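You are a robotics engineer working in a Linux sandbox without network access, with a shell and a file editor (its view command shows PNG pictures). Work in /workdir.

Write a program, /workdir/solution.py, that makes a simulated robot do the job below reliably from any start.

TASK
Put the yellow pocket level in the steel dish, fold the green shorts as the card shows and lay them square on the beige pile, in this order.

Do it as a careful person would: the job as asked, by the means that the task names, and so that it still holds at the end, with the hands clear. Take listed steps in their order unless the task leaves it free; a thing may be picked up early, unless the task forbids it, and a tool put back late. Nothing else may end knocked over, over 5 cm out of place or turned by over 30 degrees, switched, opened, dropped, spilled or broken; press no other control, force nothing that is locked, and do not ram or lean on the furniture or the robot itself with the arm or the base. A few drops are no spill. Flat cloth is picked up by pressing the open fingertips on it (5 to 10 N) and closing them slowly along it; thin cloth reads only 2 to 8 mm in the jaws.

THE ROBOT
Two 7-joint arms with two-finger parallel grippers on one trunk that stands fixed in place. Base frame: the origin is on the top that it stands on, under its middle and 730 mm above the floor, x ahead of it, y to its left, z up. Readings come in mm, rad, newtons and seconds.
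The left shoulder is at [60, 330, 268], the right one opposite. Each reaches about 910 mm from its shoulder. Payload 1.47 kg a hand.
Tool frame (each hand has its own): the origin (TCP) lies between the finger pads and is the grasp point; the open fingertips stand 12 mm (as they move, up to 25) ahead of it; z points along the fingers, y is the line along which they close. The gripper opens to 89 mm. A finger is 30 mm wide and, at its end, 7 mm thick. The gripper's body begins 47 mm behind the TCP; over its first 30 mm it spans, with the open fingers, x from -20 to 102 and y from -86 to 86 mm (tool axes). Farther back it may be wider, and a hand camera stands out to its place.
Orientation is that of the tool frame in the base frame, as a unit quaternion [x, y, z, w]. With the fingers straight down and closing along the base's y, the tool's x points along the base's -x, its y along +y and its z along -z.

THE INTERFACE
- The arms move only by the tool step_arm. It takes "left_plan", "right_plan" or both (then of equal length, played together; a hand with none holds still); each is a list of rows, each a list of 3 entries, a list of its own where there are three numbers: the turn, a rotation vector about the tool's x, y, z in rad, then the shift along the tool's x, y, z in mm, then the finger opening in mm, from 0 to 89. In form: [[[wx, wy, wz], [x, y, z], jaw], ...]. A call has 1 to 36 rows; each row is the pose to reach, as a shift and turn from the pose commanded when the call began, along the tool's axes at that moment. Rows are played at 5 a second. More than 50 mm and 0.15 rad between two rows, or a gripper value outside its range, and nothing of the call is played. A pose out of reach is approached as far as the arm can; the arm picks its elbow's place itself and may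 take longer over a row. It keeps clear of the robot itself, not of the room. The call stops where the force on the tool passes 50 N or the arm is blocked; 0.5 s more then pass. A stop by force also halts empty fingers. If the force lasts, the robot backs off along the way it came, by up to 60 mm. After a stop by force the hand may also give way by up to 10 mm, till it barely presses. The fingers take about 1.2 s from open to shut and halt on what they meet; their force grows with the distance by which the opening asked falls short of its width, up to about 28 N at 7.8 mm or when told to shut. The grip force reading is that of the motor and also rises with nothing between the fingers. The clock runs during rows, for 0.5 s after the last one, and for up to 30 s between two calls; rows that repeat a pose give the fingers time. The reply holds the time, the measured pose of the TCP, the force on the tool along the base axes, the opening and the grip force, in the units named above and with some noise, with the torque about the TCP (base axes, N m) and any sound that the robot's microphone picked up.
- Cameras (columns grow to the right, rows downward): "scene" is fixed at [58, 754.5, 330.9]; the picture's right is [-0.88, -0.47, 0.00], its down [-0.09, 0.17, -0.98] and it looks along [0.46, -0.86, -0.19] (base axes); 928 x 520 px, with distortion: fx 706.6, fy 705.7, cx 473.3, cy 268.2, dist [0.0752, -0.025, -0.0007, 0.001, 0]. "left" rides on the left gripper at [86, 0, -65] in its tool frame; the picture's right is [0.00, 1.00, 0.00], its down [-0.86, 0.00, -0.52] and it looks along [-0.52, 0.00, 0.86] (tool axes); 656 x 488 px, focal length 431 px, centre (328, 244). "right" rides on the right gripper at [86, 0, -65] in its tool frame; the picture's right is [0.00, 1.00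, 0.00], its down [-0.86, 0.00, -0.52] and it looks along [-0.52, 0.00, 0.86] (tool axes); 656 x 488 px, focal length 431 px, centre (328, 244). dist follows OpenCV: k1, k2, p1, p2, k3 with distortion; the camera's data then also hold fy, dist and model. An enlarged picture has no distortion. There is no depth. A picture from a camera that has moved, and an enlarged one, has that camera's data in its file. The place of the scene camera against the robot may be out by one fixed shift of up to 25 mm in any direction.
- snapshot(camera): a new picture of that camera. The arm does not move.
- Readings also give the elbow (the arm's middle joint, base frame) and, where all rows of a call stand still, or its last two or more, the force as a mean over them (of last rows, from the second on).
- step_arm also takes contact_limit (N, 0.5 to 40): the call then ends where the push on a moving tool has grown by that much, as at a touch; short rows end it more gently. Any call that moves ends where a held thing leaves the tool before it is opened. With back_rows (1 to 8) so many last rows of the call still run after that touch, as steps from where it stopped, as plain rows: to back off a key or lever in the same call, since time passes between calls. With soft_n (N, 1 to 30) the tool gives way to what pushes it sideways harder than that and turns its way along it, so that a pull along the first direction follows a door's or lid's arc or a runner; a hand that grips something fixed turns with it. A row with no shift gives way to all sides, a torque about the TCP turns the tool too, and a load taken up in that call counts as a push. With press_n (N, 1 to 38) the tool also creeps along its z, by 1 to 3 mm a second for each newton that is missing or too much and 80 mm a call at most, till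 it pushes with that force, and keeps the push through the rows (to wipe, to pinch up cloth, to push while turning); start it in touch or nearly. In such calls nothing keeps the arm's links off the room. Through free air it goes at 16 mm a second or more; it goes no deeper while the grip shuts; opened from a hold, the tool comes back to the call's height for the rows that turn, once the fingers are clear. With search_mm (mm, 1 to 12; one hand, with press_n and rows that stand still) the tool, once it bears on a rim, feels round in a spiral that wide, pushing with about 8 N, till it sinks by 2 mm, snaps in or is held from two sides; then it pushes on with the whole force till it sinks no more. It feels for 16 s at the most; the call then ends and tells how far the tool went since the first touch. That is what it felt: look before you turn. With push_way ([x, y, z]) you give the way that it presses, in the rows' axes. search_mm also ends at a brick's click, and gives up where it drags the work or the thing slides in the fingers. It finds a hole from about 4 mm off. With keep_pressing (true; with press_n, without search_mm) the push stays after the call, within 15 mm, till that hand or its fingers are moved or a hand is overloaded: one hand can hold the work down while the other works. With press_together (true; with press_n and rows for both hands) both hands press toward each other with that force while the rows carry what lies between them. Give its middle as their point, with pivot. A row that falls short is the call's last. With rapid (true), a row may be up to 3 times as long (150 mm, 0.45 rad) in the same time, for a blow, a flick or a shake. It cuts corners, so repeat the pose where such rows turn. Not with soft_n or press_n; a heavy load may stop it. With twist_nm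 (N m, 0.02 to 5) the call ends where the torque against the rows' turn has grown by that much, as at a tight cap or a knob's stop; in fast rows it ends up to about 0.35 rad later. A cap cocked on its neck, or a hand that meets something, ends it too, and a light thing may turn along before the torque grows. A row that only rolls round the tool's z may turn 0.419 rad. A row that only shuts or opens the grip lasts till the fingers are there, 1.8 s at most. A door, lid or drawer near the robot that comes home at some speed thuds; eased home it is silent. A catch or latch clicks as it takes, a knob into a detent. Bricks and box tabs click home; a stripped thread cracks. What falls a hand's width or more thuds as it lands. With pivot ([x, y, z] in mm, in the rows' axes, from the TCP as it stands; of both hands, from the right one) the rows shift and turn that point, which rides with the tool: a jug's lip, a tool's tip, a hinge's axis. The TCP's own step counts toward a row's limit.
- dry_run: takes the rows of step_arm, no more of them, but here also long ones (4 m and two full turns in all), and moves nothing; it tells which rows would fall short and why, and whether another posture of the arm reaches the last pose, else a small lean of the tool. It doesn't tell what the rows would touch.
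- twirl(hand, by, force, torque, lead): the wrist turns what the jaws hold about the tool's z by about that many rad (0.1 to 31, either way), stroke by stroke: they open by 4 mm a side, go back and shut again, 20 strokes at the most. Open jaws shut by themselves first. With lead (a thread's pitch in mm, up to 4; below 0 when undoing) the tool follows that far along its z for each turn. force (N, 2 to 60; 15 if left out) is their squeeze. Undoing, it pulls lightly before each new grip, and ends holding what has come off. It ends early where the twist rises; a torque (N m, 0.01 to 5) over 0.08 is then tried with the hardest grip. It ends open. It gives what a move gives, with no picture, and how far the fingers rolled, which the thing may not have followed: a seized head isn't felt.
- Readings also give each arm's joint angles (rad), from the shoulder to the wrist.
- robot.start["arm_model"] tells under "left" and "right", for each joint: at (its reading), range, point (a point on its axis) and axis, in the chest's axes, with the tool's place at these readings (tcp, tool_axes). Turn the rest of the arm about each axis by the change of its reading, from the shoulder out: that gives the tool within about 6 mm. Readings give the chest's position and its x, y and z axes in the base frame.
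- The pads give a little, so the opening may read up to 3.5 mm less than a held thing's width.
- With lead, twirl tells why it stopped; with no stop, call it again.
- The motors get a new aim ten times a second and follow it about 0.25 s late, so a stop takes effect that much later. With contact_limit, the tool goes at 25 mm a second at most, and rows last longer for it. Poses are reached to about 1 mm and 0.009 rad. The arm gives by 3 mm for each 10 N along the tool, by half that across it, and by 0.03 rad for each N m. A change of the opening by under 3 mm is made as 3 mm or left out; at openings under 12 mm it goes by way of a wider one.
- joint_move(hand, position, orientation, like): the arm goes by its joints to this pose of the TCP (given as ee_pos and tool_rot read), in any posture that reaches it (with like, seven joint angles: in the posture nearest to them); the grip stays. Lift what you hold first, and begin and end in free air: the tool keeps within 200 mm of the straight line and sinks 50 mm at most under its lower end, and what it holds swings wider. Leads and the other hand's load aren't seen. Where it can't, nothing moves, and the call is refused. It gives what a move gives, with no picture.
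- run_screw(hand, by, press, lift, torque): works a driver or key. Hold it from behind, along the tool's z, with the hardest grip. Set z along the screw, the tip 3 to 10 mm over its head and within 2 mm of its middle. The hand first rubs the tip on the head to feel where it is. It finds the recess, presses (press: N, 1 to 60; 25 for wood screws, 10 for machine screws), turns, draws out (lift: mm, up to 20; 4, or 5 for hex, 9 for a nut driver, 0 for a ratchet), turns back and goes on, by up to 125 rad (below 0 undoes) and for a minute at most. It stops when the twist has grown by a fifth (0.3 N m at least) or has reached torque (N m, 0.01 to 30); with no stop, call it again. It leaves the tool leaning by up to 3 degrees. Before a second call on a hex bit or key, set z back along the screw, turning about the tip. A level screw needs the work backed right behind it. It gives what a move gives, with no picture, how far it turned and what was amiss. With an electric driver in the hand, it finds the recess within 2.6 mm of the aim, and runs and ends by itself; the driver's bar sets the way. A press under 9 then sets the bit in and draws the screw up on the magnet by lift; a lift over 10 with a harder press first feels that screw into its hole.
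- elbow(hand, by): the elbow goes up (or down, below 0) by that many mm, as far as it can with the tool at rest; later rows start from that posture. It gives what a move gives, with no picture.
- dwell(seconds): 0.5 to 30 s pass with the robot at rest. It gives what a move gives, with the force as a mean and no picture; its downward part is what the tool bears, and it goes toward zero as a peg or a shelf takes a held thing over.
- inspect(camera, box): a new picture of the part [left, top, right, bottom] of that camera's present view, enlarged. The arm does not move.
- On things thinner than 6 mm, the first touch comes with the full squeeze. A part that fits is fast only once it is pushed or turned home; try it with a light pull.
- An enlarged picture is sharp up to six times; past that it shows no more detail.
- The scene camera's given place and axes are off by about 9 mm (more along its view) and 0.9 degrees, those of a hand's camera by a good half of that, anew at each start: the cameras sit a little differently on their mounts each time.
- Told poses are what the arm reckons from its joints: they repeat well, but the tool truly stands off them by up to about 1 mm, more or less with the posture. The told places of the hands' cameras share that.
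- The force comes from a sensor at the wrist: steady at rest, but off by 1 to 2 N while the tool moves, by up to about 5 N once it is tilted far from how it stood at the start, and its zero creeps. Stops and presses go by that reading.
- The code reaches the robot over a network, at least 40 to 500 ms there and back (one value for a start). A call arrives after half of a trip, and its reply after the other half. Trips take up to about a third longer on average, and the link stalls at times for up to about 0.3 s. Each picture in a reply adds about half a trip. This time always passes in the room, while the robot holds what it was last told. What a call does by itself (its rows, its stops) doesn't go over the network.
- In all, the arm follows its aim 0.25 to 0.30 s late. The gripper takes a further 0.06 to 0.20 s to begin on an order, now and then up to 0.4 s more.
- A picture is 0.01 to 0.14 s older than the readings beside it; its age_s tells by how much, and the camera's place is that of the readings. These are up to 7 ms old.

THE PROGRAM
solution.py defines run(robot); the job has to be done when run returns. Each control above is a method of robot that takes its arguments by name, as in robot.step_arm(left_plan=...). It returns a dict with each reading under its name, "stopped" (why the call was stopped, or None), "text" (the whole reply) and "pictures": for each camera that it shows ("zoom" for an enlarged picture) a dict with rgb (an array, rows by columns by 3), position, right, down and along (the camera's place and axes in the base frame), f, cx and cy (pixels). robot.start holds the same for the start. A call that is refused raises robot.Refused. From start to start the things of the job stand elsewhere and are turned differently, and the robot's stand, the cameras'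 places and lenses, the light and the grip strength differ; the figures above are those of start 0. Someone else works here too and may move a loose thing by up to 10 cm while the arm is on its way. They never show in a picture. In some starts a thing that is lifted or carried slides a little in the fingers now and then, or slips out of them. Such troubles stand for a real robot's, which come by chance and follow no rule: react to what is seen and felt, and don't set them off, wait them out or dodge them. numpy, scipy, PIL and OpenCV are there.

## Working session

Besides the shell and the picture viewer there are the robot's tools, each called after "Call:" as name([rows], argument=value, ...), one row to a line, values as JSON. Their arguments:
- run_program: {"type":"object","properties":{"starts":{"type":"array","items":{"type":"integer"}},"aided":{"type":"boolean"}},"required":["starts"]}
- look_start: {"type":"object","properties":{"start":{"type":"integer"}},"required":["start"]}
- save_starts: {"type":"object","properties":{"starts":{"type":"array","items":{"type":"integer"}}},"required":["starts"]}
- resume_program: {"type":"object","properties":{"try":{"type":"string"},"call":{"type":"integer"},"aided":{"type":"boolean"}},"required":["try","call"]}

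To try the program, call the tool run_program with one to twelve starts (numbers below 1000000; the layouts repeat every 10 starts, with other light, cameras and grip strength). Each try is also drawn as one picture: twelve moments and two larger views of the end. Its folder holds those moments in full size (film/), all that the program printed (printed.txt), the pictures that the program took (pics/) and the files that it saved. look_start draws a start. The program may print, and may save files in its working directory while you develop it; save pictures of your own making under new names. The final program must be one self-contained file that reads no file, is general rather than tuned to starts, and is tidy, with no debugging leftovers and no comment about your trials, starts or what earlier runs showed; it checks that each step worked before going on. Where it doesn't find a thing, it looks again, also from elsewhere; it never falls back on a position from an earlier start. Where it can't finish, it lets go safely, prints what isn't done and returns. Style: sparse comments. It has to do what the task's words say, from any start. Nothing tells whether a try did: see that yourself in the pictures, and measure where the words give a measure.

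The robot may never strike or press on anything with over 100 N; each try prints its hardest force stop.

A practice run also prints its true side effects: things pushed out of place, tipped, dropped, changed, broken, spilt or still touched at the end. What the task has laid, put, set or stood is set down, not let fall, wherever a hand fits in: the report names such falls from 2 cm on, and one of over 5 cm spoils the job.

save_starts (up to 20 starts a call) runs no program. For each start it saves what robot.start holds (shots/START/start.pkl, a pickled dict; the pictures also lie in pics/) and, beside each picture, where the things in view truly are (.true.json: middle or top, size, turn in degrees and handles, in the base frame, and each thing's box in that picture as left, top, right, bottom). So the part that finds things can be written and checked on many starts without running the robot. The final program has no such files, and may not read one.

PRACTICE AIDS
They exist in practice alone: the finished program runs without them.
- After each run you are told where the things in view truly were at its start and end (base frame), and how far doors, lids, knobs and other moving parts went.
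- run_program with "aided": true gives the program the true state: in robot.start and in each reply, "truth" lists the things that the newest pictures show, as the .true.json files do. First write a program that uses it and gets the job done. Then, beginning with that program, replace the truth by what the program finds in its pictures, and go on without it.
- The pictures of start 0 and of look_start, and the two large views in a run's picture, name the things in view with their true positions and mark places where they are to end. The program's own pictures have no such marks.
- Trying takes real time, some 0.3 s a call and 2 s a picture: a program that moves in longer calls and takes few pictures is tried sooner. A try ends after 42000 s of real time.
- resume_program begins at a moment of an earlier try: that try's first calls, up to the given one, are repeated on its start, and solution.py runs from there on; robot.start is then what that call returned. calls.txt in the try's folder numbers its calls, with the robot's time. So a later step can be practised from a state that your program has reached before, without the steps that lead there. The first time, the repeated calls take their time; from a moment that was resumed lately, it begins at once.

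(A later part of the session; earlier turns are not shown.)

```bash
cd /workdir; cat src/a_geo.py src/d_arms.py
```

```text
"""Puts the pocket level in the dish, then spreads and folds the shorts and lays them on the pile.

Lengths are in mm and angles in degrees, in the robot's base frame.
"""
from collections import namedtuple
from contextlib import suppress

import cv2
import numpy as np
from scipy.optimize import least_squares
from scipy.spatial import cKDTree
from scipy.spatial.transform import Rotation as Rot

HANDS = ("left", "right")
OTHER = {"left": "right", "right": "left"}
SIDE = {"left": 1.0, "right": -1.0}
CAMERA_AT = np.array([86.0, 0.0, -65.0])
CAMERA_TILT = 31.15
WRIST, WRIST_OFFSET, WRIST_RANGE = 247.0, 76.0, (142.0, 638.0)
DOWN = np.array([0.0, 0.0, -1.0])
OPEN = 89.0
SAFE = 300.0
WORK_DEPTH = 590.0
PATIENCE = 1400.0  # seconds after which the shorts are not taken up anew

LEVEL = np.array([80.0, 18.0, 31.0])
DISH = np.array([130.0, 100.0, 20.0])
CARD = np.array([160.0, 420.0])
CARD_LEAN, CARD_TOP = 0.62, 260.0
PILE_TOP = 32.0
HOLD = 48.0
# Outline of a folded pair from the corner where its two folds meet: x toward the waistband, y to the left.
FOLDED = np.array([[0, 0], [-12, -265], [15, -281], [45, -290], [160, -306], [180, -300], [193, -286], [193, -210],
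                   [212, -201], [248, -200], [264, -188], [266, 0]], float)
FOLDED_BOX = np.array([[-7.0, -304.0], [266.0, 4.0]])
# Where the folded shorts' weight rests and how widely, and where the left hand holds them.
DRAG_CENTRE, DRAG_GYRATION = np.array([112.0, -125.0]), 150.0
FOLD_GRIP = np.array([40.0, -32.0])


class Trouble(Exception):
    """A step did not come out as it should; the job can be taken up again."""


# Geometry

def wrap(deg):
    return (deg + 180.0) % 360.0 - 180.0


def norm(v):
    return np.linalg.norm(v, axis=-1)


def unit(v):
    v = np.asarray(v, float)
    return v / (norm(v) + 1e-12)


def perp(v):
    return np.array([-v[1], v[0]])


def angle(v):
    return float(np.degrees(np.arctan2(v[1], v[0])))


def way(deg):
    return np.array([np.cos(np.radians(deg)), np.sin(np.radians(deg))])


def at(xy, z):
    return np.array([xy[0], xy[1], z], float)


def turn(axis, deg):
    return Rot.from_euler(axis, deg, degrees=True).as_matrix()


def tool(heading):
    """Fingers straight down, with the camera on the `heading` side."""
    return turn("z", heading) @ np.diag([1.0, -1.0, -1.0])


def swung(R, toward, deg):
    """R with the fingertips swung toward a level direction."""
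    return Rot.from_rotvec(np.radians(deg) * at(-perp(unit(toward)), 0)).as_matrix() @ R


def split(R):
    """The heading of a tool orientation and the rotation vector that swings it from straight down."""
    swing = Rot.align_vectors([R[:, 2]], [DOWN])[0]
    return angle(swing.inv().apply(R[:, 0])), swing.as_rotvec()


class Frame:
    """A place and a direction on the table."""

    def __init__(self, origin, yaw):
        self.origin, self.yaw = np.array(origin[:2], float), float(yaw)
        self.axes = np.array([way(yaw), way(yaw + 90)])

    def out(self, local):
        return self.origin + np.asarray(local, float) @ self.axes

    def into(self, points):
        return (np.asarray(points, float) - self.origin) @ self.axes.T

    def beyond(self, points, size):
        """Signed distance of points from a box of that size centred here."""
        q = np.abs(self.into(points)) - np.asarray(size)[:2] / 2
        return norm(np.maximum(q, 0)) + np.minimum(q.max(-1), 0)


def resampled(polygon, step=2.0):
    ring = np.vstack([polygon, polygon[:1]])
    s = np.r_[0, np.cumsum(norm(np.diff(ring, axis=0)))]
    t = np.arange(0, s[-1], step)
    return np.stack([np.interp(t, s, ring[:, k]) for k in (0, 1)], 1)


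def area(polygon):
    return cv2.contourArea(np.float32(polygon), True)


def middle(polygon):
    m = cv2.moments(np.float32(polygon))
    return np.array([m["m10"], m["m01"]]) / m["m00"]


def fitted(shape, outline, guess):
    """The frame near `guess` in which a shape lies best on an outline, and the typical distance left."""
    tree, points = cKDTree(outline), resampled(shape, 6.0)

    def miss(p):
        return tree.query(Frame(p[:2], p[2]).out(points))[0]

    fit = least_squares(miss, [*guess.origin, guess.yaw], loss="soft_l1", f_scale=3.0, x_scale=[1, 1, 0.3], max_nfev=60)
    return Frame(fit.x[:2], fit.x[2]), float(np.mean(fit.fun))



# The arms

class Chain:
    """One arm's joints and reach."""

    def __init__(self, start, hand):
        model, chest = start["arm_model"][hand], np.array(start["chest position"], float)
        self.side, self.home, self.range = SIDE[hand], np.array(model["at"]), np.array(model["range"])
        self.points = np.array(model["point"]) + chest
        self.axes = np.array([unit(axis) for axis in model["axis"]])
        self.tcp, self.R = np.array(model["tcp"]) + chest, Rot.from_matrix(np.array(model["tool_axes"]).T).as_matrix()
        self.shoulder = self.points[0]

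    def forward(self, q):
        R, t = np.eye(3), np.zeros(3)
        for joint, point in zip(Rot.from_rotvec(self.axes * (q - self.home)[:, None]).as_matrix(), self.points):
            t = t + R @ (point - joint @ point)
            R = R @ joint
        return R @ self.tcp + t, R @ self.R

    def bearing(self, p):
        d = np.asarray(p)[..., :2] - self.shoulder[:2]
        return np.degrees(np.arctan2(d[..., 1], d[..., 0]))

    def spin(self, p, heading):
        """About what the last joint reads."""
        return wrap(heading - self.bearing(p))

    def posture(self, p, R):
        """Joint angles with the elbow up."""
        wrist = p - WRIST * R[:, 2]
        rest = self.side * np.radians([-self.bearing(wrist), 0, 0, 0, 0, 0, self.spin(wrist, split(R)[0])]) + [0, -0.2, 0, 1.7, 0, 1.3, 0]
        low, high = self.range[:, 0] + 0.06, self.range[:, 1] - 0.06
        rest = np.clip(rest, low + 0.01, high - 0.01)

        def miss(q):
            tcp, axes = self.forward(q)
            return np.r_[tcp - p, 300 * Rot.from_matrix(axes.T @ R).as_rotvec(), (q - rest) * [0.5, 0.02, 60, 0.02, 0.1, 0.02, 0.05]]

        return least_squares(miss, rest, bounds=(low, high), max_nfev=60).x

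    def excess(self, p, pointing):
        """By how much the wrist would be too far from the shoulder or, below 0, too near to it."""
        d = p - WRIST * pointing - self.shoulder
        along = (d * pointing).sum(-1, keepdims=True)
        far = np.hypot(along[..., 0], norm(d - along * pointing) - WRIST_OFFSET) - WRIST_RANGE[1]
        near = norm(d[..., :2]) - WRIST_OFFSET * np.abs(pointing[..., 2]) - WRIST_RANGE[0] + np.maximum(0, 0.15 * d[..., 2])
        return np.where(far > 0, far, np.minimum(near, 0))

    def leaning(self, p, R):
        """The orientation nearest to R with which the arm reaches p."""
        sign, out = np.sign(self.excess(p, R[:, 2])), p[:2] - self.shoulder[:2]
        if sign == 0:
            return R
        low, high = 0.0, 62.0
        for _ in range(8):
            mid = (low + high) / 2
            low, high = (mid, high) if sign * self.excess(p, swung(R, out, sign * mid)[:, 2]) > 0 else (low, mid)
        return swung(R, out, sign * high)


def aimed(eye, heading):
    """The tool pose that puts its camera at `eye`, looking straight down."""
    R = tool(heading) @ turn("y", CAMERA_TILT)
    return eye - R @ CAMERA_AT, R


def parking(hand):
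    return np.array([300, SIDE[hand] * 440, 400]), tool(0), OPEN


class Arms:
    """Moves in the base frame. A goal maps hands to (position, orientation, jaw); None or nothing keeps what is."""

    def __init__(self, robot):
        self.robot, self.last = robot, robot.start
        self.chain = {hand: Chain(robot.start, hand) for hand in HANDS}
        self.jaw = {hand: min(self.gap(hand), OPEN) for hand in HANDS}
        self.told = {hand: self.measured(hand) for hand in HANDS}
        self.wanted = {hand: self.told[hand][1] for hand in HANDS}
        self.camera_shift = {hand: np.zeros(2) for hand in HANDS}

    def measured(self, hand):
        return np.array(self.last[hand + "_ee_pos"], float), Rot.from_quat(self.last[hand + "_tool_rot"]).as_matrix()

    def pos(self, hand):
        return self.told[hand][0].copy()

    def gap(self, hand):
        return float(self.last[hand + "_finger_gap"])

    def force(self, hand):
        return np.array(self.last[hand + "_force"], float)

    def holds(self, hand):
        return self.jaw[hand] == 0 and self.gap(hand) > 1.5

    def look(self, hand):
        return View(self.robot.snapshot(camera=hand)["pictures"][hand], self.camera_shift[hand])

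    def plans(self, poses):
        plans = {}
        for hand, rows in poses.items():
            (p0, R0), last, plan = self.told[hand], np.zeros(3), []
            for p, R, jaw in rows:
                short = Rot.from_matrix(R0.T @ R).as_rotvec()
                last = min((short, short - 2 * np.pi * unit(short)), key=lambda by: norm(by - last))
                plan.append([last.tolist(), (R0.T @ (p - p0)).tolist(), float(jaw)])
            plans[hand + "_plan"] = plan
        return plans

    def play(self, poses, **options):
        """Plays rows of (position, orientation, jaw) and tells whether they were all reached."""
        while any(poses.values()):
            count = min(next((i for i, row in enumerate(rows[:36]) if i and Rot.from_matrix(self.told[hand][1].T @ row[1]).magnitude() > 2.7), 36)
                        for hand, rows in poses.items())
            part, poses = {hand: rows[:count] for hand, rows in poses.items()}, {hand: rows[count:] for hand, rows in poses.items()}
            self.last = self.robot.step_arm(**self.plans(part), **options)
            reached = not self.last["stopped"] and "out of reach" not in self.last["text"]
            if not reached: log("   !!", self.last["stopped"], *[l for l in self.last["text"].split("\n") if "reach" in l][:3])  #dev
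            for hand, rows in part.items():
                p, R, self.jaw[hand] = rows[-1]
                self.told[hand] = (p, R) if reached and "press_n" not in options else self.measured(hand)
            if not reached:
                return False
        return True

    def leg(self, hand, start, end, count):
        """Rows between two poses, turning the way round that the last joint allows."""
        chain, rows = self.chain[hand], []
        ends = []
        for p, R, jaw in (start, end):
            heading, swing = split(R)
            wrist = p - WRIST * R[:, 2]
            ends.append(np.r_[p, chain.bearing(wrist) + chain.spin(wrist, heading), swing, jaw])
        for v in np.linspace(*ends, count + 1):
            rows.append((v[:3], chain.leaning(v[:3], Rot.from_rotvec(v[4:7]).as_matrix() @ tool(v[3])), v[7]))
        return rows

    def route(self, goals, step, most_turn):
        """The rows that lead through the goals, and the orientations asked for at the end."""
        hands = sorted({hand for goal in goals for hand in goal})
        asked = {hand: (self.pos(hand), self.wanted[hand], self.jaw[hand]) for hand in hands}
        now, poses = {}, {hand: [] for hand in hands}
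        for hand, (p, R, jaw) in asked.items():
            astray = Rot.from_matrix(self.told[hand][1].T @ self.chain[hand].leaning(p, R)).magnitude() > 0.012
            now[hand] = (p, self.told[hand][1] if astray else R, jaw)
        for goal in goals:
            asked = {hand: [old if new is None else np.array(new, float) for old, new in zip(asked[hand], (*goal.get(hand, ()), None, None, None))]
                     for hand in hands}
            asked = {h: (np.array([*v[0][:2], max(v[0][2], -99 if most_turn == 0.5 else ghost_floor(self, h))]), *v[1:]) for h, v in asked.items()}  #dev
            count = max(1, int(np.ceil(max(norm(asked[hand][0] - now[hand][0]) for hand in hands) / step)))
            for _ in range(12):
                legs = {hand: self.leg(hand, now[hand], asked[hand], count) for hand in hands}
                worst = max(Rot.from_matrix(a[1].T @ b[1]).magnitude() for rows in legs.values() for a, b in zip(rows, rows[1:]))
                if worst <= most_turn:
                    break
                count = min(int(np.ceil(count * worst / most_turn)), 100)
            for hand in hands:
                poses[hand] += legs[hand][1:]
            now = asked
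        return poses, {hand: asked[hand][1] for hand in hands}

    def go(self, *goals, step=48.0, hold=0, **options):
        poses, asked = self.route(goals, step, 0.38 if options.get("rapid") else 0.135)
        self.wanted.update(asked)
        return self.play({hand: rows + rows[-1:] * hold for hand, rows in poses.items()}, **options)

    def take_stock(self, hands):
        """After a press the hands are not quite where they were told to be; this is for when they are in free air again."""
        for hand in hands:
            self.told[hand] = self.measured(hand)[0], self.told[hand][1]

    def lower(self, hand, z, limit):
        """Goes down to a height, or till a touch is felt twice at the same place."""
        free = self.force(hand)[2]
        for _ in range(5):
            before = self.pos(hand)[2]
            if self.go({hand: (at(self.pos(hand), z),)}, contact_limit=limit):
                return
            if not self.last["stopped"]:
                break
            if before - self.pos(hand)[2] < 3:
                return
        # Close to its own shoulder the arm only gets down in plain rows.
        while self.pos(hand)[2] > z + 1 and self.force(hand)[2] < free + limit / 2:
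            if not self.go({hand: (at(self.pos(hand), max(z, self.pos(hand)[2] - 6)),)}, hold=1):
                return

    def reaches(self, *goals):
        poses = self.route(goals, 130, 0.5)[0]
        try:
            text = self.robot.dry_run(**self.plans({hand: rows[:36] for hand, rows in poses.items()}))["text"]
        except self.robot.Refused:
            return True
        if "short" in text: log("   ??", text.replace("\n", " / ")[:330])  #dev
        return "short" not in text

    def ready_for(self, *goals):
        """Whether the hands can go on through the goals, if need be after a change of posture."""
        if self.reaches(*goals):
            return True
        for hand in goals[0]:
            self.jump(hand, self.pos(hand), self.wanted[hand])
        return self.reaches(*goals)

    def swing(self, hand, p, R):
        """Goes by the joints and tells whether the arm has ended in its usual posture."""
        lean = self.chain[hand].leaning(p, R)
        usual = self.chain[hand].posture(p, lean)
        self.last = self.robot.joint_move(hand=hand, position=p.tolist(), orientation=Rot.from_matrix(lean).as_quat().tolist(), like=usual.tolist())
        self.told[hand], self.wanted[hand] = self.measured(hand), R
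        if np.abs(usual - self.last[hand + "_joint angles"])[:5].max() > 0.5: log("   !! posture", hand, np.degrees(usual).round(), np.degrees(self.last[hand + "_joint angles"]).round())  #dev
        return np.abs(usual - self.last[hand + "_joint angles"])[:5].max() < 1.0

    def jump(self, hand, p, R):
        with suppress(self.robot.Refused):
            if not self.swing(hand, p, R):
                self.swing(hand, *parking(hand)[:2])
                self.swing(hand, p, R)
        if norm(self.pos(hand) - p) >= 10: log("   !! refused jump", hand, p)  #dev
        return norm(self.pos(hand) - p) < 10

    def away(self, hand, p, R, distance, by):
        return norm(self.pos(hand) - p) > distance or Rot.from_matrix(self.wanted[hand].T @ R).magnitude() > by

    def travel(self, goal):
        """Takes empty hands to their goals; long ways lead over a safe height and end in a fresh posture."""
        far = [hand for hand, (p, R, _) in goal.items() if self.away(hand, p, R, 130, 0.6)]
        heights = {hand: SAFE if hand in far else p[2] for hand, (p, _, _) in goal.items()}
        rise = {hand: (at(self.pos(hand), z), None, goal[hand][2]) for hand, z in heights.items() if self.pos(hand)[2] < min(z, SAFE) - 20}
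        if rise:
            self.go(rise, step=100, hold=1, rapid=True)
        across = {hand: (at(goal[hand][0], max(goal[hand][0][2], SAFE)), goal[hand][1]) for hand in far}
        for _ in range(2):
            across = {hand: pose for hand, pose in across.items() if self.pos(hand)[2] < 110 or not self.jump(hand, *pose)}
        if across and not self.go(across):
            raise Trouble("a hand can't get to its place")
        rest = {hand: (p, R, jaw) for hand, (p, R, jaw) in goal.items() if self.away(hand, p, R, 4, 0.02) or jaw != self.jaw[hand]}
        if rest and not self.go(rest, step=100, hold=1, rapid=True):
            raise Trouble("a hand can't get to its place")
        log("   q", *[(h[0], np.degrees(self.last[h + "_joint angles"]).round().astype(int).tolist()) for h in goal if abs(self.pos(h)[2] - 400) > 2])  #dev
```

```bash
cd /workdir; cat src/f_job.py
```

```text
# The job

Grip = namedtuple("Grip", "point heading jaw")
SURVEY = (("right", (300, -330)), ("left", (330, 80)), ("left", (300, 560)))
SEARCH = (("right", (200, -200)), ("right", (260, -580)), ("left", (430, 330)), ("left", (200, 680)), ("right", (440, -120)))


def fingertips(jaw):
    """How far the fingertips stand ahead of the TCP."""
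    return 25 - 13 * (jaw / OPEN) ** 2


def heap_middle(view):
    heap = shorts_in(view, 30)
    return None if heap is None else middle(heap)


def level_middle(view):
    level = find_level(view)
    return level and level.origin


class Job:
    def __init__(self, robot):
        self.arms = Arms(robot)
        self.site = self.level = self.shorts_at = self.view = None

    def travel(self, goal):
        """Parks the idle hand and takes the others to their goals."""
        idle = {hand: parking(hand) for hand in HANDS if hand not in goal and not self.arms.holds(hand)}
        self.arms.travel({**idle, **goal})

    def look_down(self, xy, hand=None, height=660, heading=0):
        hand = hand or ("left" if xy[1] > -110 else "right")
        self.travel({hand: (*aimed(at(xy, height), heading), OPEN)})
        self.view = self.arms.look(hand)
        return self.view

    def calibrate(self, hand, xy, locate):
        """Finds how a camera sits on its mount, from one thing seen with the hand turned two ways."""
        views = [self.look_down(xy, hand, 580, heading) for heading in (-SIDE[hand] * 90, 0)]
        places = [locate(view) for view in views]
        if all(place is not None for place in places):
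            shift = np.linalg.solve((views[0].R[:2, :2] - views[1].R[:2, :2]).T, places[1] - places[0])
            log("calibrate", hand, shift, places, [v.pos for v in views])  #dev
            if norm(shift) < 18:
                self.arms.camera_shift[hand] += shift

    def survey(self):
        views, card, dish, pile = [], None, None, None
        for hand, xy in SURVEY + SEARCH:
            view = self.look_down(xy, hand)
            views.append(view)
            self.level = self.level or find_level(view)
            pile = pile or find_pile(view)
            dish = dish or find_dish(view, xy, 330)
            if self.shorts_at is None:
                self.shorts_at = heap_middle(view)
            if len(views) >= len(SURVEY):
                card = card or find_card(views[1:])
            if card and dish and pile and self.level and self.shorts_at is not None:
                break
        log("survey", *map(fs, (card, dish, pile, self.level)), self.shorts_at)  #dev
        if not (card and dish and pile):
            raise Trouble("the card, the dish and the pile were not all found")
        self.site = Site(self.arms.chain, card, dish, pile)
        if self.shorts_at is not None:
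            self.calibrate("left", np.clip(self.shorts_at, [310, 0], [380, 200]), heap_middle)
        if self.level:
            self.calibrate("right", np.clip(self.level.origin, [290, -450], [400, -150]), level_middle)

    # The level

    def seek(self, find, near, height):
        """Looks for a thing where it was last seen, then all over the table."""
        spots = [(None, np.maximum(near.origin, [260, -900]), height)] if near else []
        for hand, xy, z in spots + [(hand, xy, 660) for hand, xy in SURVEY[:2] + SEARCH]:
            found = find(self.look_down(xy, hand, z), xy)
            if found:
                return found
        return None

    def level_is_in(self):
        dish = self.seek(lambda view, xy: find_dish(view, xy, 260), self.site.dish, 470)
        if not dish:
            raise Trouble("the dish is not to be seen")
        self.site.dish = dish
        self.level = find_level(self.view) or self.seek(lambda view, xy: find_level(view), self.level, 470)
        if not self.level:
            raise Trouble("the level is not to be seen")
        ends = self.level.out([[32, 0], [-32, 0]])
        log("level", fs(self.level), "dish", fs(dish), dish.beyond(ends, DISH)); tr(self, "level", "dish")  #dev
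        return (dish.beyond(ends, DISH) < -2).all()

    def level_grip(self, heading):
        """The grip nearest the level's middle with both fingers on its side of the dish's rim, and the height for it."""
        level, dish = self.level, self.site.dish
        heading = min((level.yaw, level.yaw + 180), key=lambda h: abs(wrap(h - heading)))
        outside = np.sign(dish.beyond(level.origin, DISH))
        best = 6.0, Grip(level.origin, heading, 44), 47.0
        for shift in (0, 12, -12, 24, -24):
            for jaw in (48, 32):
                pads = [(shift + x, side * (jaw / 2 + y)) for x in (-15, 0, 15) for y in (0, 7) for side in (1, -1)]
                room = min((outside * dish.beyond(level.out(pads), DISH)).min(), 14) + 0.1 * (jaw - abs(shift))
                if room > best[0]:
                    best = room, Grip(level.out([shift, 0]), heading, jaw), 29.0
        return best[1:]

    def level_way(self, hand, grip, z):
        """The goals that lift the level, carry it over the dish and set it down."""
        dish, shift = self.site.dish, (grip.point - self.level.origin) @ way(grip.heading)
        headings = sorted(dish.yaw + np.array([0, 180, 90, -90]),
                          key=lambda h: abs(self.arms.chain[hand].spin(dish.origin, h)) + 400 * abs(way(h) @ dish.axes[1]))
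        held = self.arms.chain[hand].leaning(at(grip.point, z), tool(grip.heading))
        for heading in headings:
            spot, R = dish.origin + shift * way(heading), turn("z", heading - grip.heading) @ held
            goals = [{hand: (at(grip.point, z + 51), held)}, {hand: (at(spot, z + 51), R)}, {hand: (at(spot, z + 3),)}]
            if self.arms.reaches({hand: (at(grip.point, z), tool(grip.heading))}, *goals):
                return goals
        raise Trouble("the hand can't take the level to the dish")

    def over_level(self):
        """Brings a hand over the level from where it can take it to the dish."""
        chains, level = self.arms.chain, self.level
        for hand in sorted(HANDS, key=lambda h: max(norm(f.origin - chains[h].shoulder[:2]) for f in (level, self.site.dish))):
            for heading in sorted((level.yaw, level.yaw + 180), key=lambda h: abs(chains[hand].spin(level.origin, h))):
                grip, z = self.level_grip(heading)
                with suppress(Trouble):
                    self.hover({hand: grip._replace(jaw=OPEN)}, 130)
                    self.level_way(hand, grip, z)
                    return hand, heading
        raise Trouble("no hand reaches the level")

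    def move_level(self, slack):
        """Takes the level to the dish, or back again if it comes to rest on the rim."""
        arms = self.arms
        for _ in range(4):
            hand, heading = self.over_level()
            seen, before = find_level(arms.look(hand)), self.level
            if not seen:
                return
            self.level = seen
            if norm(seen.origin - before.origin) < 20:
                break
        grip, z = self.level_grip(heading)
        lift, across, down = self.level_way(hand, grip, z)
        if not arms.go({hand: (at(grip.point, 64), tool(grip.heading), grip.jaw)}, hold=1):
            return
        arms.lower(hand, z, 6)
        if arms.pos(hand)[2] < z + 8:
            arms.go({hand: (None, None, 0)}, hold=1)
        note(self, "level gripped")  #dev
        if 12 < arms.gap(hand) < 38 and arms.holds(hand):
            arms.go(lift, across, step=30, hold=1)
            if arms.gap(hand) > 12:
                arms.lower(hand, down[hand][0][2], 4)
            if arms.gap(hand) > 12 and arms.pos(hand)[2] > z + 13 + slack:
                arms.go(across, lift, step=30, hold=1)
                arms.lower(hand, z, 4)
            self.level = Frame(arms.pos(hand), 0)
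        note(self, "level carried")  #dev
        arms.go({hand: (None, None, max(arms.gap(hand), 18) + 14)}, {hand: (arms.pos(hand) + [0, 0, 60],)})

    def put_level(self):
        for slack in (0, 0, 5, 10, 10, 10):
            if self.level_is_in():
                return
            self.move_level(slack)
        if not self.level_is_in():
            raise Trouble("the level won't go into the dish")

    # Handling cloth

    def hover(self, grips, height=170):
        self.travel({hand: (at(grip.point, height), tool(grip.heading), grip.jaw) for hand, grip in grips.items()})
        if not self.arms.ready_for({hand: (at(grip.point, self.site.floor(grip.point) + 28),) for hand, grip in grips.items()}):
            raise Trouble("the hands can't get down to their grips")

    def hover_any(self, choices, height=170):
        """Goes to the first of several sets of grips that the hands can get to."""
        for grips in choices:
            with suppress(Trouble):
                self.hover(grips, height)
                return grips
        raise Trouble("the hands can't get to their grips")

    def touch(self, grips, press, thick=0):
        """Sets the fingertips down on cloth."""
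        arms = self.arms
        low = {hand: (at(g.point, self.site.floor(g.point) + fingertips(g.jaw) + 11 + thick), tool(g.heading), g.jaw) for hand, g in grips.items()}
        arms.go({hand: (p + [0, 0, 48], R, jaw) for hand, (p, R, jaw) in low.items()}, low)
        self.bear(list(grips), press)

    def bear(self, hands, press, share=0.6):
        arms = self.arms
        if GHOST: return  #dev
        for _ in range(3):
            arms.play({hand: [(*arms.told[hand], arms.jaw[hand])] * 3 for hand in hands}, press_n=press)
            note(self, "touch")  #dev
            if all(arms.force(hand)[2] > share * press for hand in hands):
                break

    def shutting(self, hand):
        """Rows that close the fingers slowly."""
        (p, R), jaws = self.arms.told[hand], [*np.linspace(self.arms.jaw[hand], 14, 8)[1:], 0, 0, 0]
        return [(p + 0.6 * (k % 2 == 0) * R[:, 0], R, jaw) for k, jaw in enumerate(jaws)]

    def pinch(self, grips, press=8, thick=0):
        arms = self.arms
        for _ in range(2):
            self.touch(grips, press, thick)
            rows = {hand: self.shutting(hand) for hand in grips}
            if GHOST: arms.play(rows); return  #dev
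            arms.play(rows, press_n=press)
            note(self, "pinched")  #dev
            grips = {hand: grip for hand, grip in grips.items() if not arms.holds(hand)}
            if not grips:
                return
            arms.go({hand: (arms.pos(hand) + [0, 0, 45],) for hand in grips})
            grips = {hand: grip._replace(jaw=min(grip.jaw + 14, OPEN)) for hand, grip in grips.items()}
            press += 2
        raise Trouble("the fingers caught no cloth")

    def handiest(self, grip):
        """A grip for either hand and either way round, the easiest first."""
        choices = []
        for hand in HANDS:
            chain = self.arms.chain[hand]
            for spin in (chain.spin(grip.point, grip.heading + flip) for flip in (0, 180)):
                heading = chain.bearing(grip.point) + spin
                choices.append((self.site.strain(hand, grip.point, heading) + abs(spin) / 200, {hand: grip._replace(heading=heading)}))
        return [grips for _, grips in sorted(choices, key=lambda choice: choice[0])]

    def stroke(self, grip, shift, press, by=0.0, thick=0):
        """Slides cloth along under the fingertips."""
        arms = self.arms
        (hand, grip), = self.hover_any(self.handiest(grip), 120).items()
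        self.touch({hand: grip}, press, thick)
        arms.go({hand: (arms.pos(hand) + at(shift, 0), tool(grip.heading + by))}, step=12, hold=1, **pressing(press))
        note(self, "stroked")  #dev
        arms.go({hand: (arms.pos(hand) + [0, 0, 45],)})

    def goals(self, frame, stations):
        arms = self.arms
        goals = [{hand: (at(frame.out(s[:2]), s[2]), tool(frame.yaw + s[3])) for hand, s in station.items()} for station in stations]
        if any(arms.pos(hand)[2] < 100 < goal[0][2] for hand, goal in goals[0].items()):
            goals.insert(0, {hand: (at(arms.pos(hand), max(arms.pos(hand)[2], 115)),) for hand in goals[0]})
        return goals

    def room_for(self, lay, frames=None):
        """The best frame in which the arms can carry out a lay."""
        tried = []
        for frame in frames or self.site.places(lay):
            if self.arms.reaches(*self.goals(frame, lay.stations)):
                return frame
            tried.append(frame)
        return tried[0]

    def carry(self, frame, stations, step=44):
        arms, goals = self.arms, self.goals(frame, stations)
        reached = arms.go(*goals, step=step, hold=1)
        note(self, "carried")  #dev
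        if not all(arms.holds(hand) for hand in stations[0]):
            raise Trouble("the cloth slipped out of the fingers")
        if not reached and any(norm(arms.pos(hand) - goal[0]) > 40 for hand, goal in goals[-1].items()):
            raise Trouble("the hands were held up")

    def spacing(self):
        return norm(self.arms.pos("left") - self.arms.pos("right"))

    def hang_and_lay(self, make_lay, span, most, step):
        """Lifts the cloth with both hands, draws them apart till it is taut, and lays it down."""
        frame = self.room_for(make_lay(most))
        self.carry(frame, make_lay(span).stations[:1])
        self.arms.take_stock(HANDS)
        while span < most:
            tension = (self.arms.force("right") - self.arms.force("left")) @ unit(self.arms.pos("left") - self.arms.pos("right")) / 2
            if tension > 1.1:
                break
            span = min(span + step, most)
            self.carry(frame, make_lay(span).stations[:1])
        glance(self)  #dev
        self.carry(frame, make_lay(span).stations[1:2], 36)
        self.carry(frame, make_lay(span).stations[2:], 40)
        return frame

    def release(self, hands, jaw=44, back=60):
        arms = self.arms
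        arms.go({hand: (None, None, jaw) for hand in hands}, {hand: (arms.pos(hand) - back * arms.told[hand][1][:, 2],) for hand in hands}, step=30)

    def let_go(self):
        """Sets down whatever the hands hold, over free table, and lifts them."""
        arms = self.arms
        holding = [hand for hand in HANDS if arms.holds(hand)]
        if holding and self.site and any(arms.pos(hand)[2] > 120 for hand in holding):
            with suppress(Trouble):
                self.travel({})
                self.carry(self.room_for(loose_lay(holding)), loose_lay(holding).stations, 30)
        if holding:
            self.release(holding)
        arms.go({hand: (at(arms.pos(hand), max(arms.pos(hand)[2], SAFE)), None, OPEN) for hand in HANDS})

    def outline_below(self, xy, hand=None, height=680, z=6):
        outline = shorts_in(self.look_down(xy, hand, height), z)
        outline = ghost_outline(self, outline)  #dev
        if outline is None:
            raise Trouble("the shorts are not where they should be")
        return outline

    def whole_outline(self, xy, z=6, height=680):
        """Looks at the shorts till all of them are in view."""
        for spot in (xy, *(xy for _, xy in SURVEY + SEARCH)):
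            for _ in range(3):
                outline = shorts_in(self.look_down(np.clip(spot, [170, -600], [420, 700]), None, height), z)
                outline = ghost_outline(self, outline)  #dev
                if outline is None:
                    break
                self.shorts_at = spot = middle(outline)
                if self.view.shows(outline, z).mean() > 0.97:
                    break
            if outline is not None:
                return outline
        raise Trouble("the shorts are not to be seen")

    # Spreading

    def corner_grips(self, hand, corner):
        """Grips on a corner, the handiest first."""
        point, ahead, behind = corner
        if abs(ahead @ behind) < 0.6:
            grips = [Grip(point + 22 * edge + 18 * side * perp(edge), angle(edge), 54) for edge, side in ((ahead, 1), (behind, -1))]
        else:
            inward = unit(perp(ahead) - perp(behind) + ahead + behind)
            grips = [Grip(point + 27 * inward, angle(inward) + flip, 46) for flip in (0, 180)]
        return sorted(grips, key=lambda grip: abs(self.arms.chain[hand].spin(grip.point, grip.heading)))

    def closer_look(self, hand, corner):
        outline = shorts_in(self.arms.look(hand), 5, 2000)
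        if GHOST: return corner  #dev
        seen = outline is not None and corner_near(outline, corner.point)
        if not seen:
            raise Trouble("the corner is no longer there")
        log("   corner", hand, corner.point, "->", seen.point, "%.0f" % np.degrees(np.arccos(seen.ahead @ seen.behind)))  #dev
        return seen

    def take_corner(self, hand, corner):
        heading = self.hover_any({hand: grip} for grip in self.corner_grips(hand, corner))[hand].heading
        grips = self.corner_grips(hand, self.closer_look(hand, corner))
        self.pinch({hand: min(grips, key=lambda grip: abs(wrap(grip.heading - heading)))})

    def on_pile(self, spot, height, heading, jaw):
        """The goal that puts the left hand's fingertips that high over a spot on the pile."""
        pile = self.site.pile
        R = self.arms.chain["left"].leaning(at(pile.out(spot), PILE_TOP + height + fingertips(jaw)), tool(pile.yaw + heading))
        return {"left": (at(pile.out(spot), PILE_TOP + height) - fingertips(jaw) * R[:, 2], R, jaw)}

    def outline_on_pile(self):
        return self.whole_outline(self.site.pile.out(middle(FOLDED)), PILE_TOP + 12, 560)

    def take_off_pile(self):
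        """Lifts the shorts by their top layer alone, so that the folds fall open."""
        arms, pile = self.arms, self.site.pile
        spot = pile.into(outermost(self.outline_on_pile(), pile.yaw - V.get("dir", 20)).point) + [-14, 24]
        self.hover({"left": Grip(pile.out(spot), pile.yaw - 90, 40)}, 140)
        for height in range(V.get("nip", 20), -1, -5):
            arms.go(self.on_pile(spot, 50, -90, 40), self.on_pile(spot, height + 2, -90, 40), hold=1)
            arms.play({"left": self.shutting("left")})
            note(self, "nipped %d" % height)  #dev
            if arms.holds("left"):
                arms.go({"left": (at(pile.out(spot), 250),)}, {"left": (at(pile.out(spot - [60, 40]), 560),)}, step=40)
                glance(self)  #dev
                return
        raise Trouble("the shorts won't come off the pile")

    def untangle(self, outline):
        """Hanging by one corner brings out the next: from the waist to one hem, then to the other, and back to the waist."""
        site = self.site
        if site.off_pile(middle(outline)) < 0:
            hand = "left"
            self.take_off_pile()
        else:
            corners = [outermost(outline, direction) for direction in (0, 40, -40, 90, -90, 180)]
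            corner = next((c for c in corners if site.clear(c.point)), corners[0])
            hand = "right" if site.strain("right", corner.point) < 12 else "left"
            self.take_corner(hand, corner)
        for _ in range(3):
            other, side = OTHER[hand], SIDE[hand]
            self.travel({})
            frame = self.room_for(trail_lay(hand))
            self.carry(frame, trail_lay(hand).stations)
            ghost(self, "T", frame, side)  #dev
            outline = self.outline_below(frame.out([0, -side * 70]), other, 480)
            keep(self, "T", outline)  #dev
            self.take_corner(other, outermost(outline, frame.yaw - side * 90))
            frame = self.hang_and_lay(lambda span: diagonal_lay(hand, span), min(self.spacing(), 480), 480, 40)
            self.release([hand])
            ghost(self, "B", frame, side)  #dev
            outline = self.outline_below(frame.out([-190, side * 40]), hand, 620)
            keep(self, "B", outline)  #dev
            if find_waist(outline, frame.yaw + 180):
                self.release([other])
                return middle(outline)
            corner = outermost(outline, frame.yaw + 180 - side * 30)
            x, y = frame.into(corner.point)
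            if x < -160 and side * y > -40 and site.clear(corner.point):
                self.take_corner(hand, corner)
                frame = self.hang_and_lay(hem_lay, min(self.spacing(), 480), 480, 40)
                self.release(HANDS)
                ghost(self, "H", frame)  #dev
                return frame.out([230, 0])
            hand = other
        raise Trouble("no hem corner came free")

    def waist_grips(self, corners):
        """Grips on the two ends of the waistband, with each camera toward the other hand."""
        chord, grips = unit(corners[1].point - corners[0].point), []
        for corner, edge, side in ((corners[0], corners[0].ahead, 1), (corners[1], corners[1].behind, -1)):
            edge = edge if side * edge @ chord > 0.75 else side * chord
            grips.append(Grip(corner.point + 22 * edge + 22 * side * perp(edge), angle(edge), 56))
        return grips

    def lay_by_waist(self, corners):
        hands = HANDS if corners[0].point[1] > corners[1].point[1] else HANDS[::-1]
        self.hover(dict(zip(hands, self.waist_grips(corners))))
        corners = [self.closer_look(hand, corner) for hand, corner in zip(hands, corners)]
        self.pinch(dict(zip(hands, self.waist_grips(corners))))
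        frame = self.hang_and_lay(waist_lay, min(self.spacing(), 310) - 10, 335, 12)
        self.release(HANDS)
        ghost(self, "C", frame)  #dev
        return frame

    def spread(self):
        """Returns a frame on the waistband of the flat shorts, and their inner hem corners in it."""
        outline = self.whole_outline(self.shorts_at)
        keep(self, "A", outline)  #dev
        while self.arms.last["time_s"] < PATIENCE:
            waist = next(filter(None, (find_waist(outline, direction) for direction in (0, -35, 35, 180))), None)
            if not waist or self.site.off_pile(middle(outline)) < 0 or not all(self.site.clear(grip.point) for grip in self.waist_grips(waist)):
                outline = self.whole_outline(self.untangle(outline))
                keep(self, "H", outline)  #dev
                continue
            frame = self.lay_by_waist(waist)
            outline = self.whole_outline(frame.out([-235, 0]))
            keep(self, "C", outline)  #dev
            waist = find_waist(outline, frame.yaw)
            if waist:
                body = Frame((waist[0].point + waist[1].point) / 2, angle(waist[1].point - waist[0].point) - 90)
                hems = inner_hems(self.view, body)
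                hems = ghost_hems(hems)  #dev
                widths = np.abs([span_at(body.into(outline), x) for x in (-200, -330)])
                log("spread", fs(body), "area %.0f" % area(outline), "widths", widths.ravel(), "hems", None if hems is None else hems.ravel())  #dev
                if hems is not None and area(outline) > 155000 and widths.min() > 150:
                    return body, hems
        raise Trouble("the shorts won't lie flat")

    # Folding

    def leg_on_leg(self, body, hems):
        """Lifts the shorts by their centre line, so that the legs hang together, and lays them down so."""
        for _ in range(2):
            (x_left, y_left), (x_right, y_right) = hems
            if y_left - y_right < 40 and abs(x_left - x_right) < 14:
                break
            side = 1 if x_left > x_right else -1
            if abs(x_left - x_right) < 14:
                side = min((side, -side), key=lambda s: self.site.strain("left", body.out(hems[::s][1] + [24, 0])) // 3)
            short, long = hems[::side]
            start, end = body.out(short + [32, side * 32]), body.out(long + [32, side * 48])
            self.stroke(Grip(start, body.yaw, 20), end - start, 5)
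            self.hover({"left": Grip(body.out(long + [30, 0]), body.yaw, OPEN)}, 210)
            hems = inner_hems(self.arms.look("left"), body, long[1] + side * 8)
            hems = ghost_hems(hems, True); log("   hems", None if hems is None else hems.ravel())  #dev
            if hems is None:
                raise Trouble("the hems have got out of shape")
        hem = body.out([hems[:, 0].max() + 24, hems[:, 1].mean()])
        grips = {"left": Grip(hem, body.yaw, np.clip(hems[0, 1] - hems[1, 1] + 56, 70, OPEN)),
                 "right": Grip(body.out([-26, 0]), body.yaw + 180, 48)}
        self.hover(grips, 120)
        self.pinch(grips)
        frame = self.hang_and_lay(centre_lay, self.spacing() + 10, 450, 14)
        self.release(HANDS)
        ghost(self, "D", frame)  #dev
        return frame

    def take_fold(self, frame):
        """Pinches the shorts at both ends of the second fold, and tells where the right hand is from the left one."""
        outline = self.whole_outline(frame.out([-10, -110]), 8, 620)
        edge = folded_edge(outline, frame.yaw)
        local = edge.into(outline)
        length, width = -local[:, 0].min(), -span_at(local, -275)[0]
        keep(self, "D", outline); log("leg on leg", fs(edge), "length %.0f width %.0f area %.0f" % (length, width, area(outline)), np.array([span_at(local, x) for x in (-30, -150, -275, -400)]).ravel())  #dev
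        if not (445 < length < 505 and 250 < width < 295 and 100000 < area(outline) < 126000
                and span_at(local, -150)[0] > -266 and -50 < span_at(local, -400)[1] < 15):
            raise Trouble("the legs don't lie on each other")
        left = np.array([-252.0, -26.0])
        right = left - [V.get("skew", 13), max(width - V.get("rin", 50) - 26, 174)]
        grips = {hand: Grip(edge.out(point), edge.yaw + 90, 76) for hand, point in zip(HANDS, (left, right))}
        self.hover(grips, 120)
        self.pinch(grips, 9, 6)
        return right - left

    def halve(self, frame):
        """Lets the shorts hang from the second fold, lays them down with the waist on top and draws them square on the pile."""
        arms, site = self.arms, self.site
        site.pile = find_pile(self.look_down(site.pile.out(middle(FOLDED)), "left", 560 + PILE_TOP)) or site.pile
        lay = half_lay(self.take_fold(frame))
        arms.go({hand: (at(arms.pos(hand), lay.stations[0][hand][2]),) for hand in HANDS}, step=40, hold=1)
        arms.take_stock(HANDS)
        held = lay.stations[-1]
        tracks = list(site.tracks(lay))
        together, alone = next((track for track in tracks
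                                if arms.reaches(*self.goals(track[0][0], lay.stations), *self.goals(track[0][-1], [held]))), tracks[0])
        log("track", *map(fs, (together[0], alone[0], site.pile)))  #dev
        self.carry(together[0], lay.stations[:2], 32)
        glance(self)  #dev
        self.carry(together[0], lay.stations[2:], 36)
        if norm(together[0].origin - alone[0].origin) > 6:  #dev
            glance(self)  #dev
        self.draw(together, held)
        arms.go({"right": (at(arms.pos("right"), site.floor(arms.pos("right")[:2]) + HOLD),)})
        arrived = norm(alone[0].origin - alone[-1].origin) < 3
        self.release(HANDS if arrived else ["right"], back=40)
        arms.go({"right": (arms.pos("right") + [120, -170, 50],)})
        if not arrived:
            glance(self)  #dev
            self.draw(alone, {"left": held["left"]})
            self.release(["left"])
        ghost(self, "F", site.pile)  #dev

    def draw(self, frames, station):
        self.arms.go(*(self.goals(frame, [station])[0] for frame in frames[1:]), step=20, hold=1)
        note(self, "drawn")  #dev
        if not all(self.arms.holds(hand) for hand in station):
            raise Trouble("the cloth slipped out of the fingers")

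    def check_fold(self, slack):
        pile, outline = self.site.pile, self.outline_on_pile()
        keep(self, "F", outline, pile.out(FOLDED), z=PILE_TOP + 12)  #dev
        bare = [patch for patch in self.view.outlines(self.view.beige(), PILE_TOP)
                if area(patch) > 3000 and cKDTree(outline).query(patch)[0].min() < 12]
        log("   bare", [(round(area(p)), round(self.site.off_pile(p).max())) for p in bare])  #dev
        if untidiness(outline, pile) > slack or any(self.site.off_pile(patch).max() > 28 for patch in bare):
            raise Trouble("the shorts don't lie neatly on the pile")
        return pile.into(outline)

    def pat_down(self, local):
        """Presses the corners of the folded shorts flat."""
        waist, hem = (local[np.argmax(local @ way(direction))] for direction in (-20, -72))
        spots = (waist + [-16, 16], 6), (hem + [-20, 18], 4), ([16, -232], 11), ([30, -38], 11), ([238, -32], 8), (waist + [-30, 40], 6)
        self.hover({"left": Grip(self.site.pile.out(spots[0][0]), self.site.pile.yaw, 36)}, 140)
        for spot, height in spots:
            self.arms.go(*(self.on_pile(spot, z, 0, 36) for z in (62, 25, height)), hold=2)
            note(self, "pat")  #dev
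            self.arms.go(self.on_pile(spot, 62, 0, 36))
            glance(self)  #dev

    def fold(self):
        for slack in (0, 1, 3, 6, 8):
            try:
                self.halve(self.leg_on_leg(*self.spread()))
                self.pat_down(self.check_fold(slack + 8))
                self.check_fold(slack)
                again(self)  #dev
                return
            except (Trouble, self.arms.robot.Refused) as why:
                print("Starting the shorts over:", why)
                log("TROUBLE", why); troubled(self)  #dev
                self.let_go()
        raise Trouble("the shorts are not folded neatly on the pile")


def run(robot):
    setup(robot)  #dev
    job = Job(robot)
    try:
        job.survey()
        job.put_level()
        job.fold()
        job.put_level()
    except (Trouble, robot.Refused) as why:
        print("Not done:", why)
    job.let_go()
```

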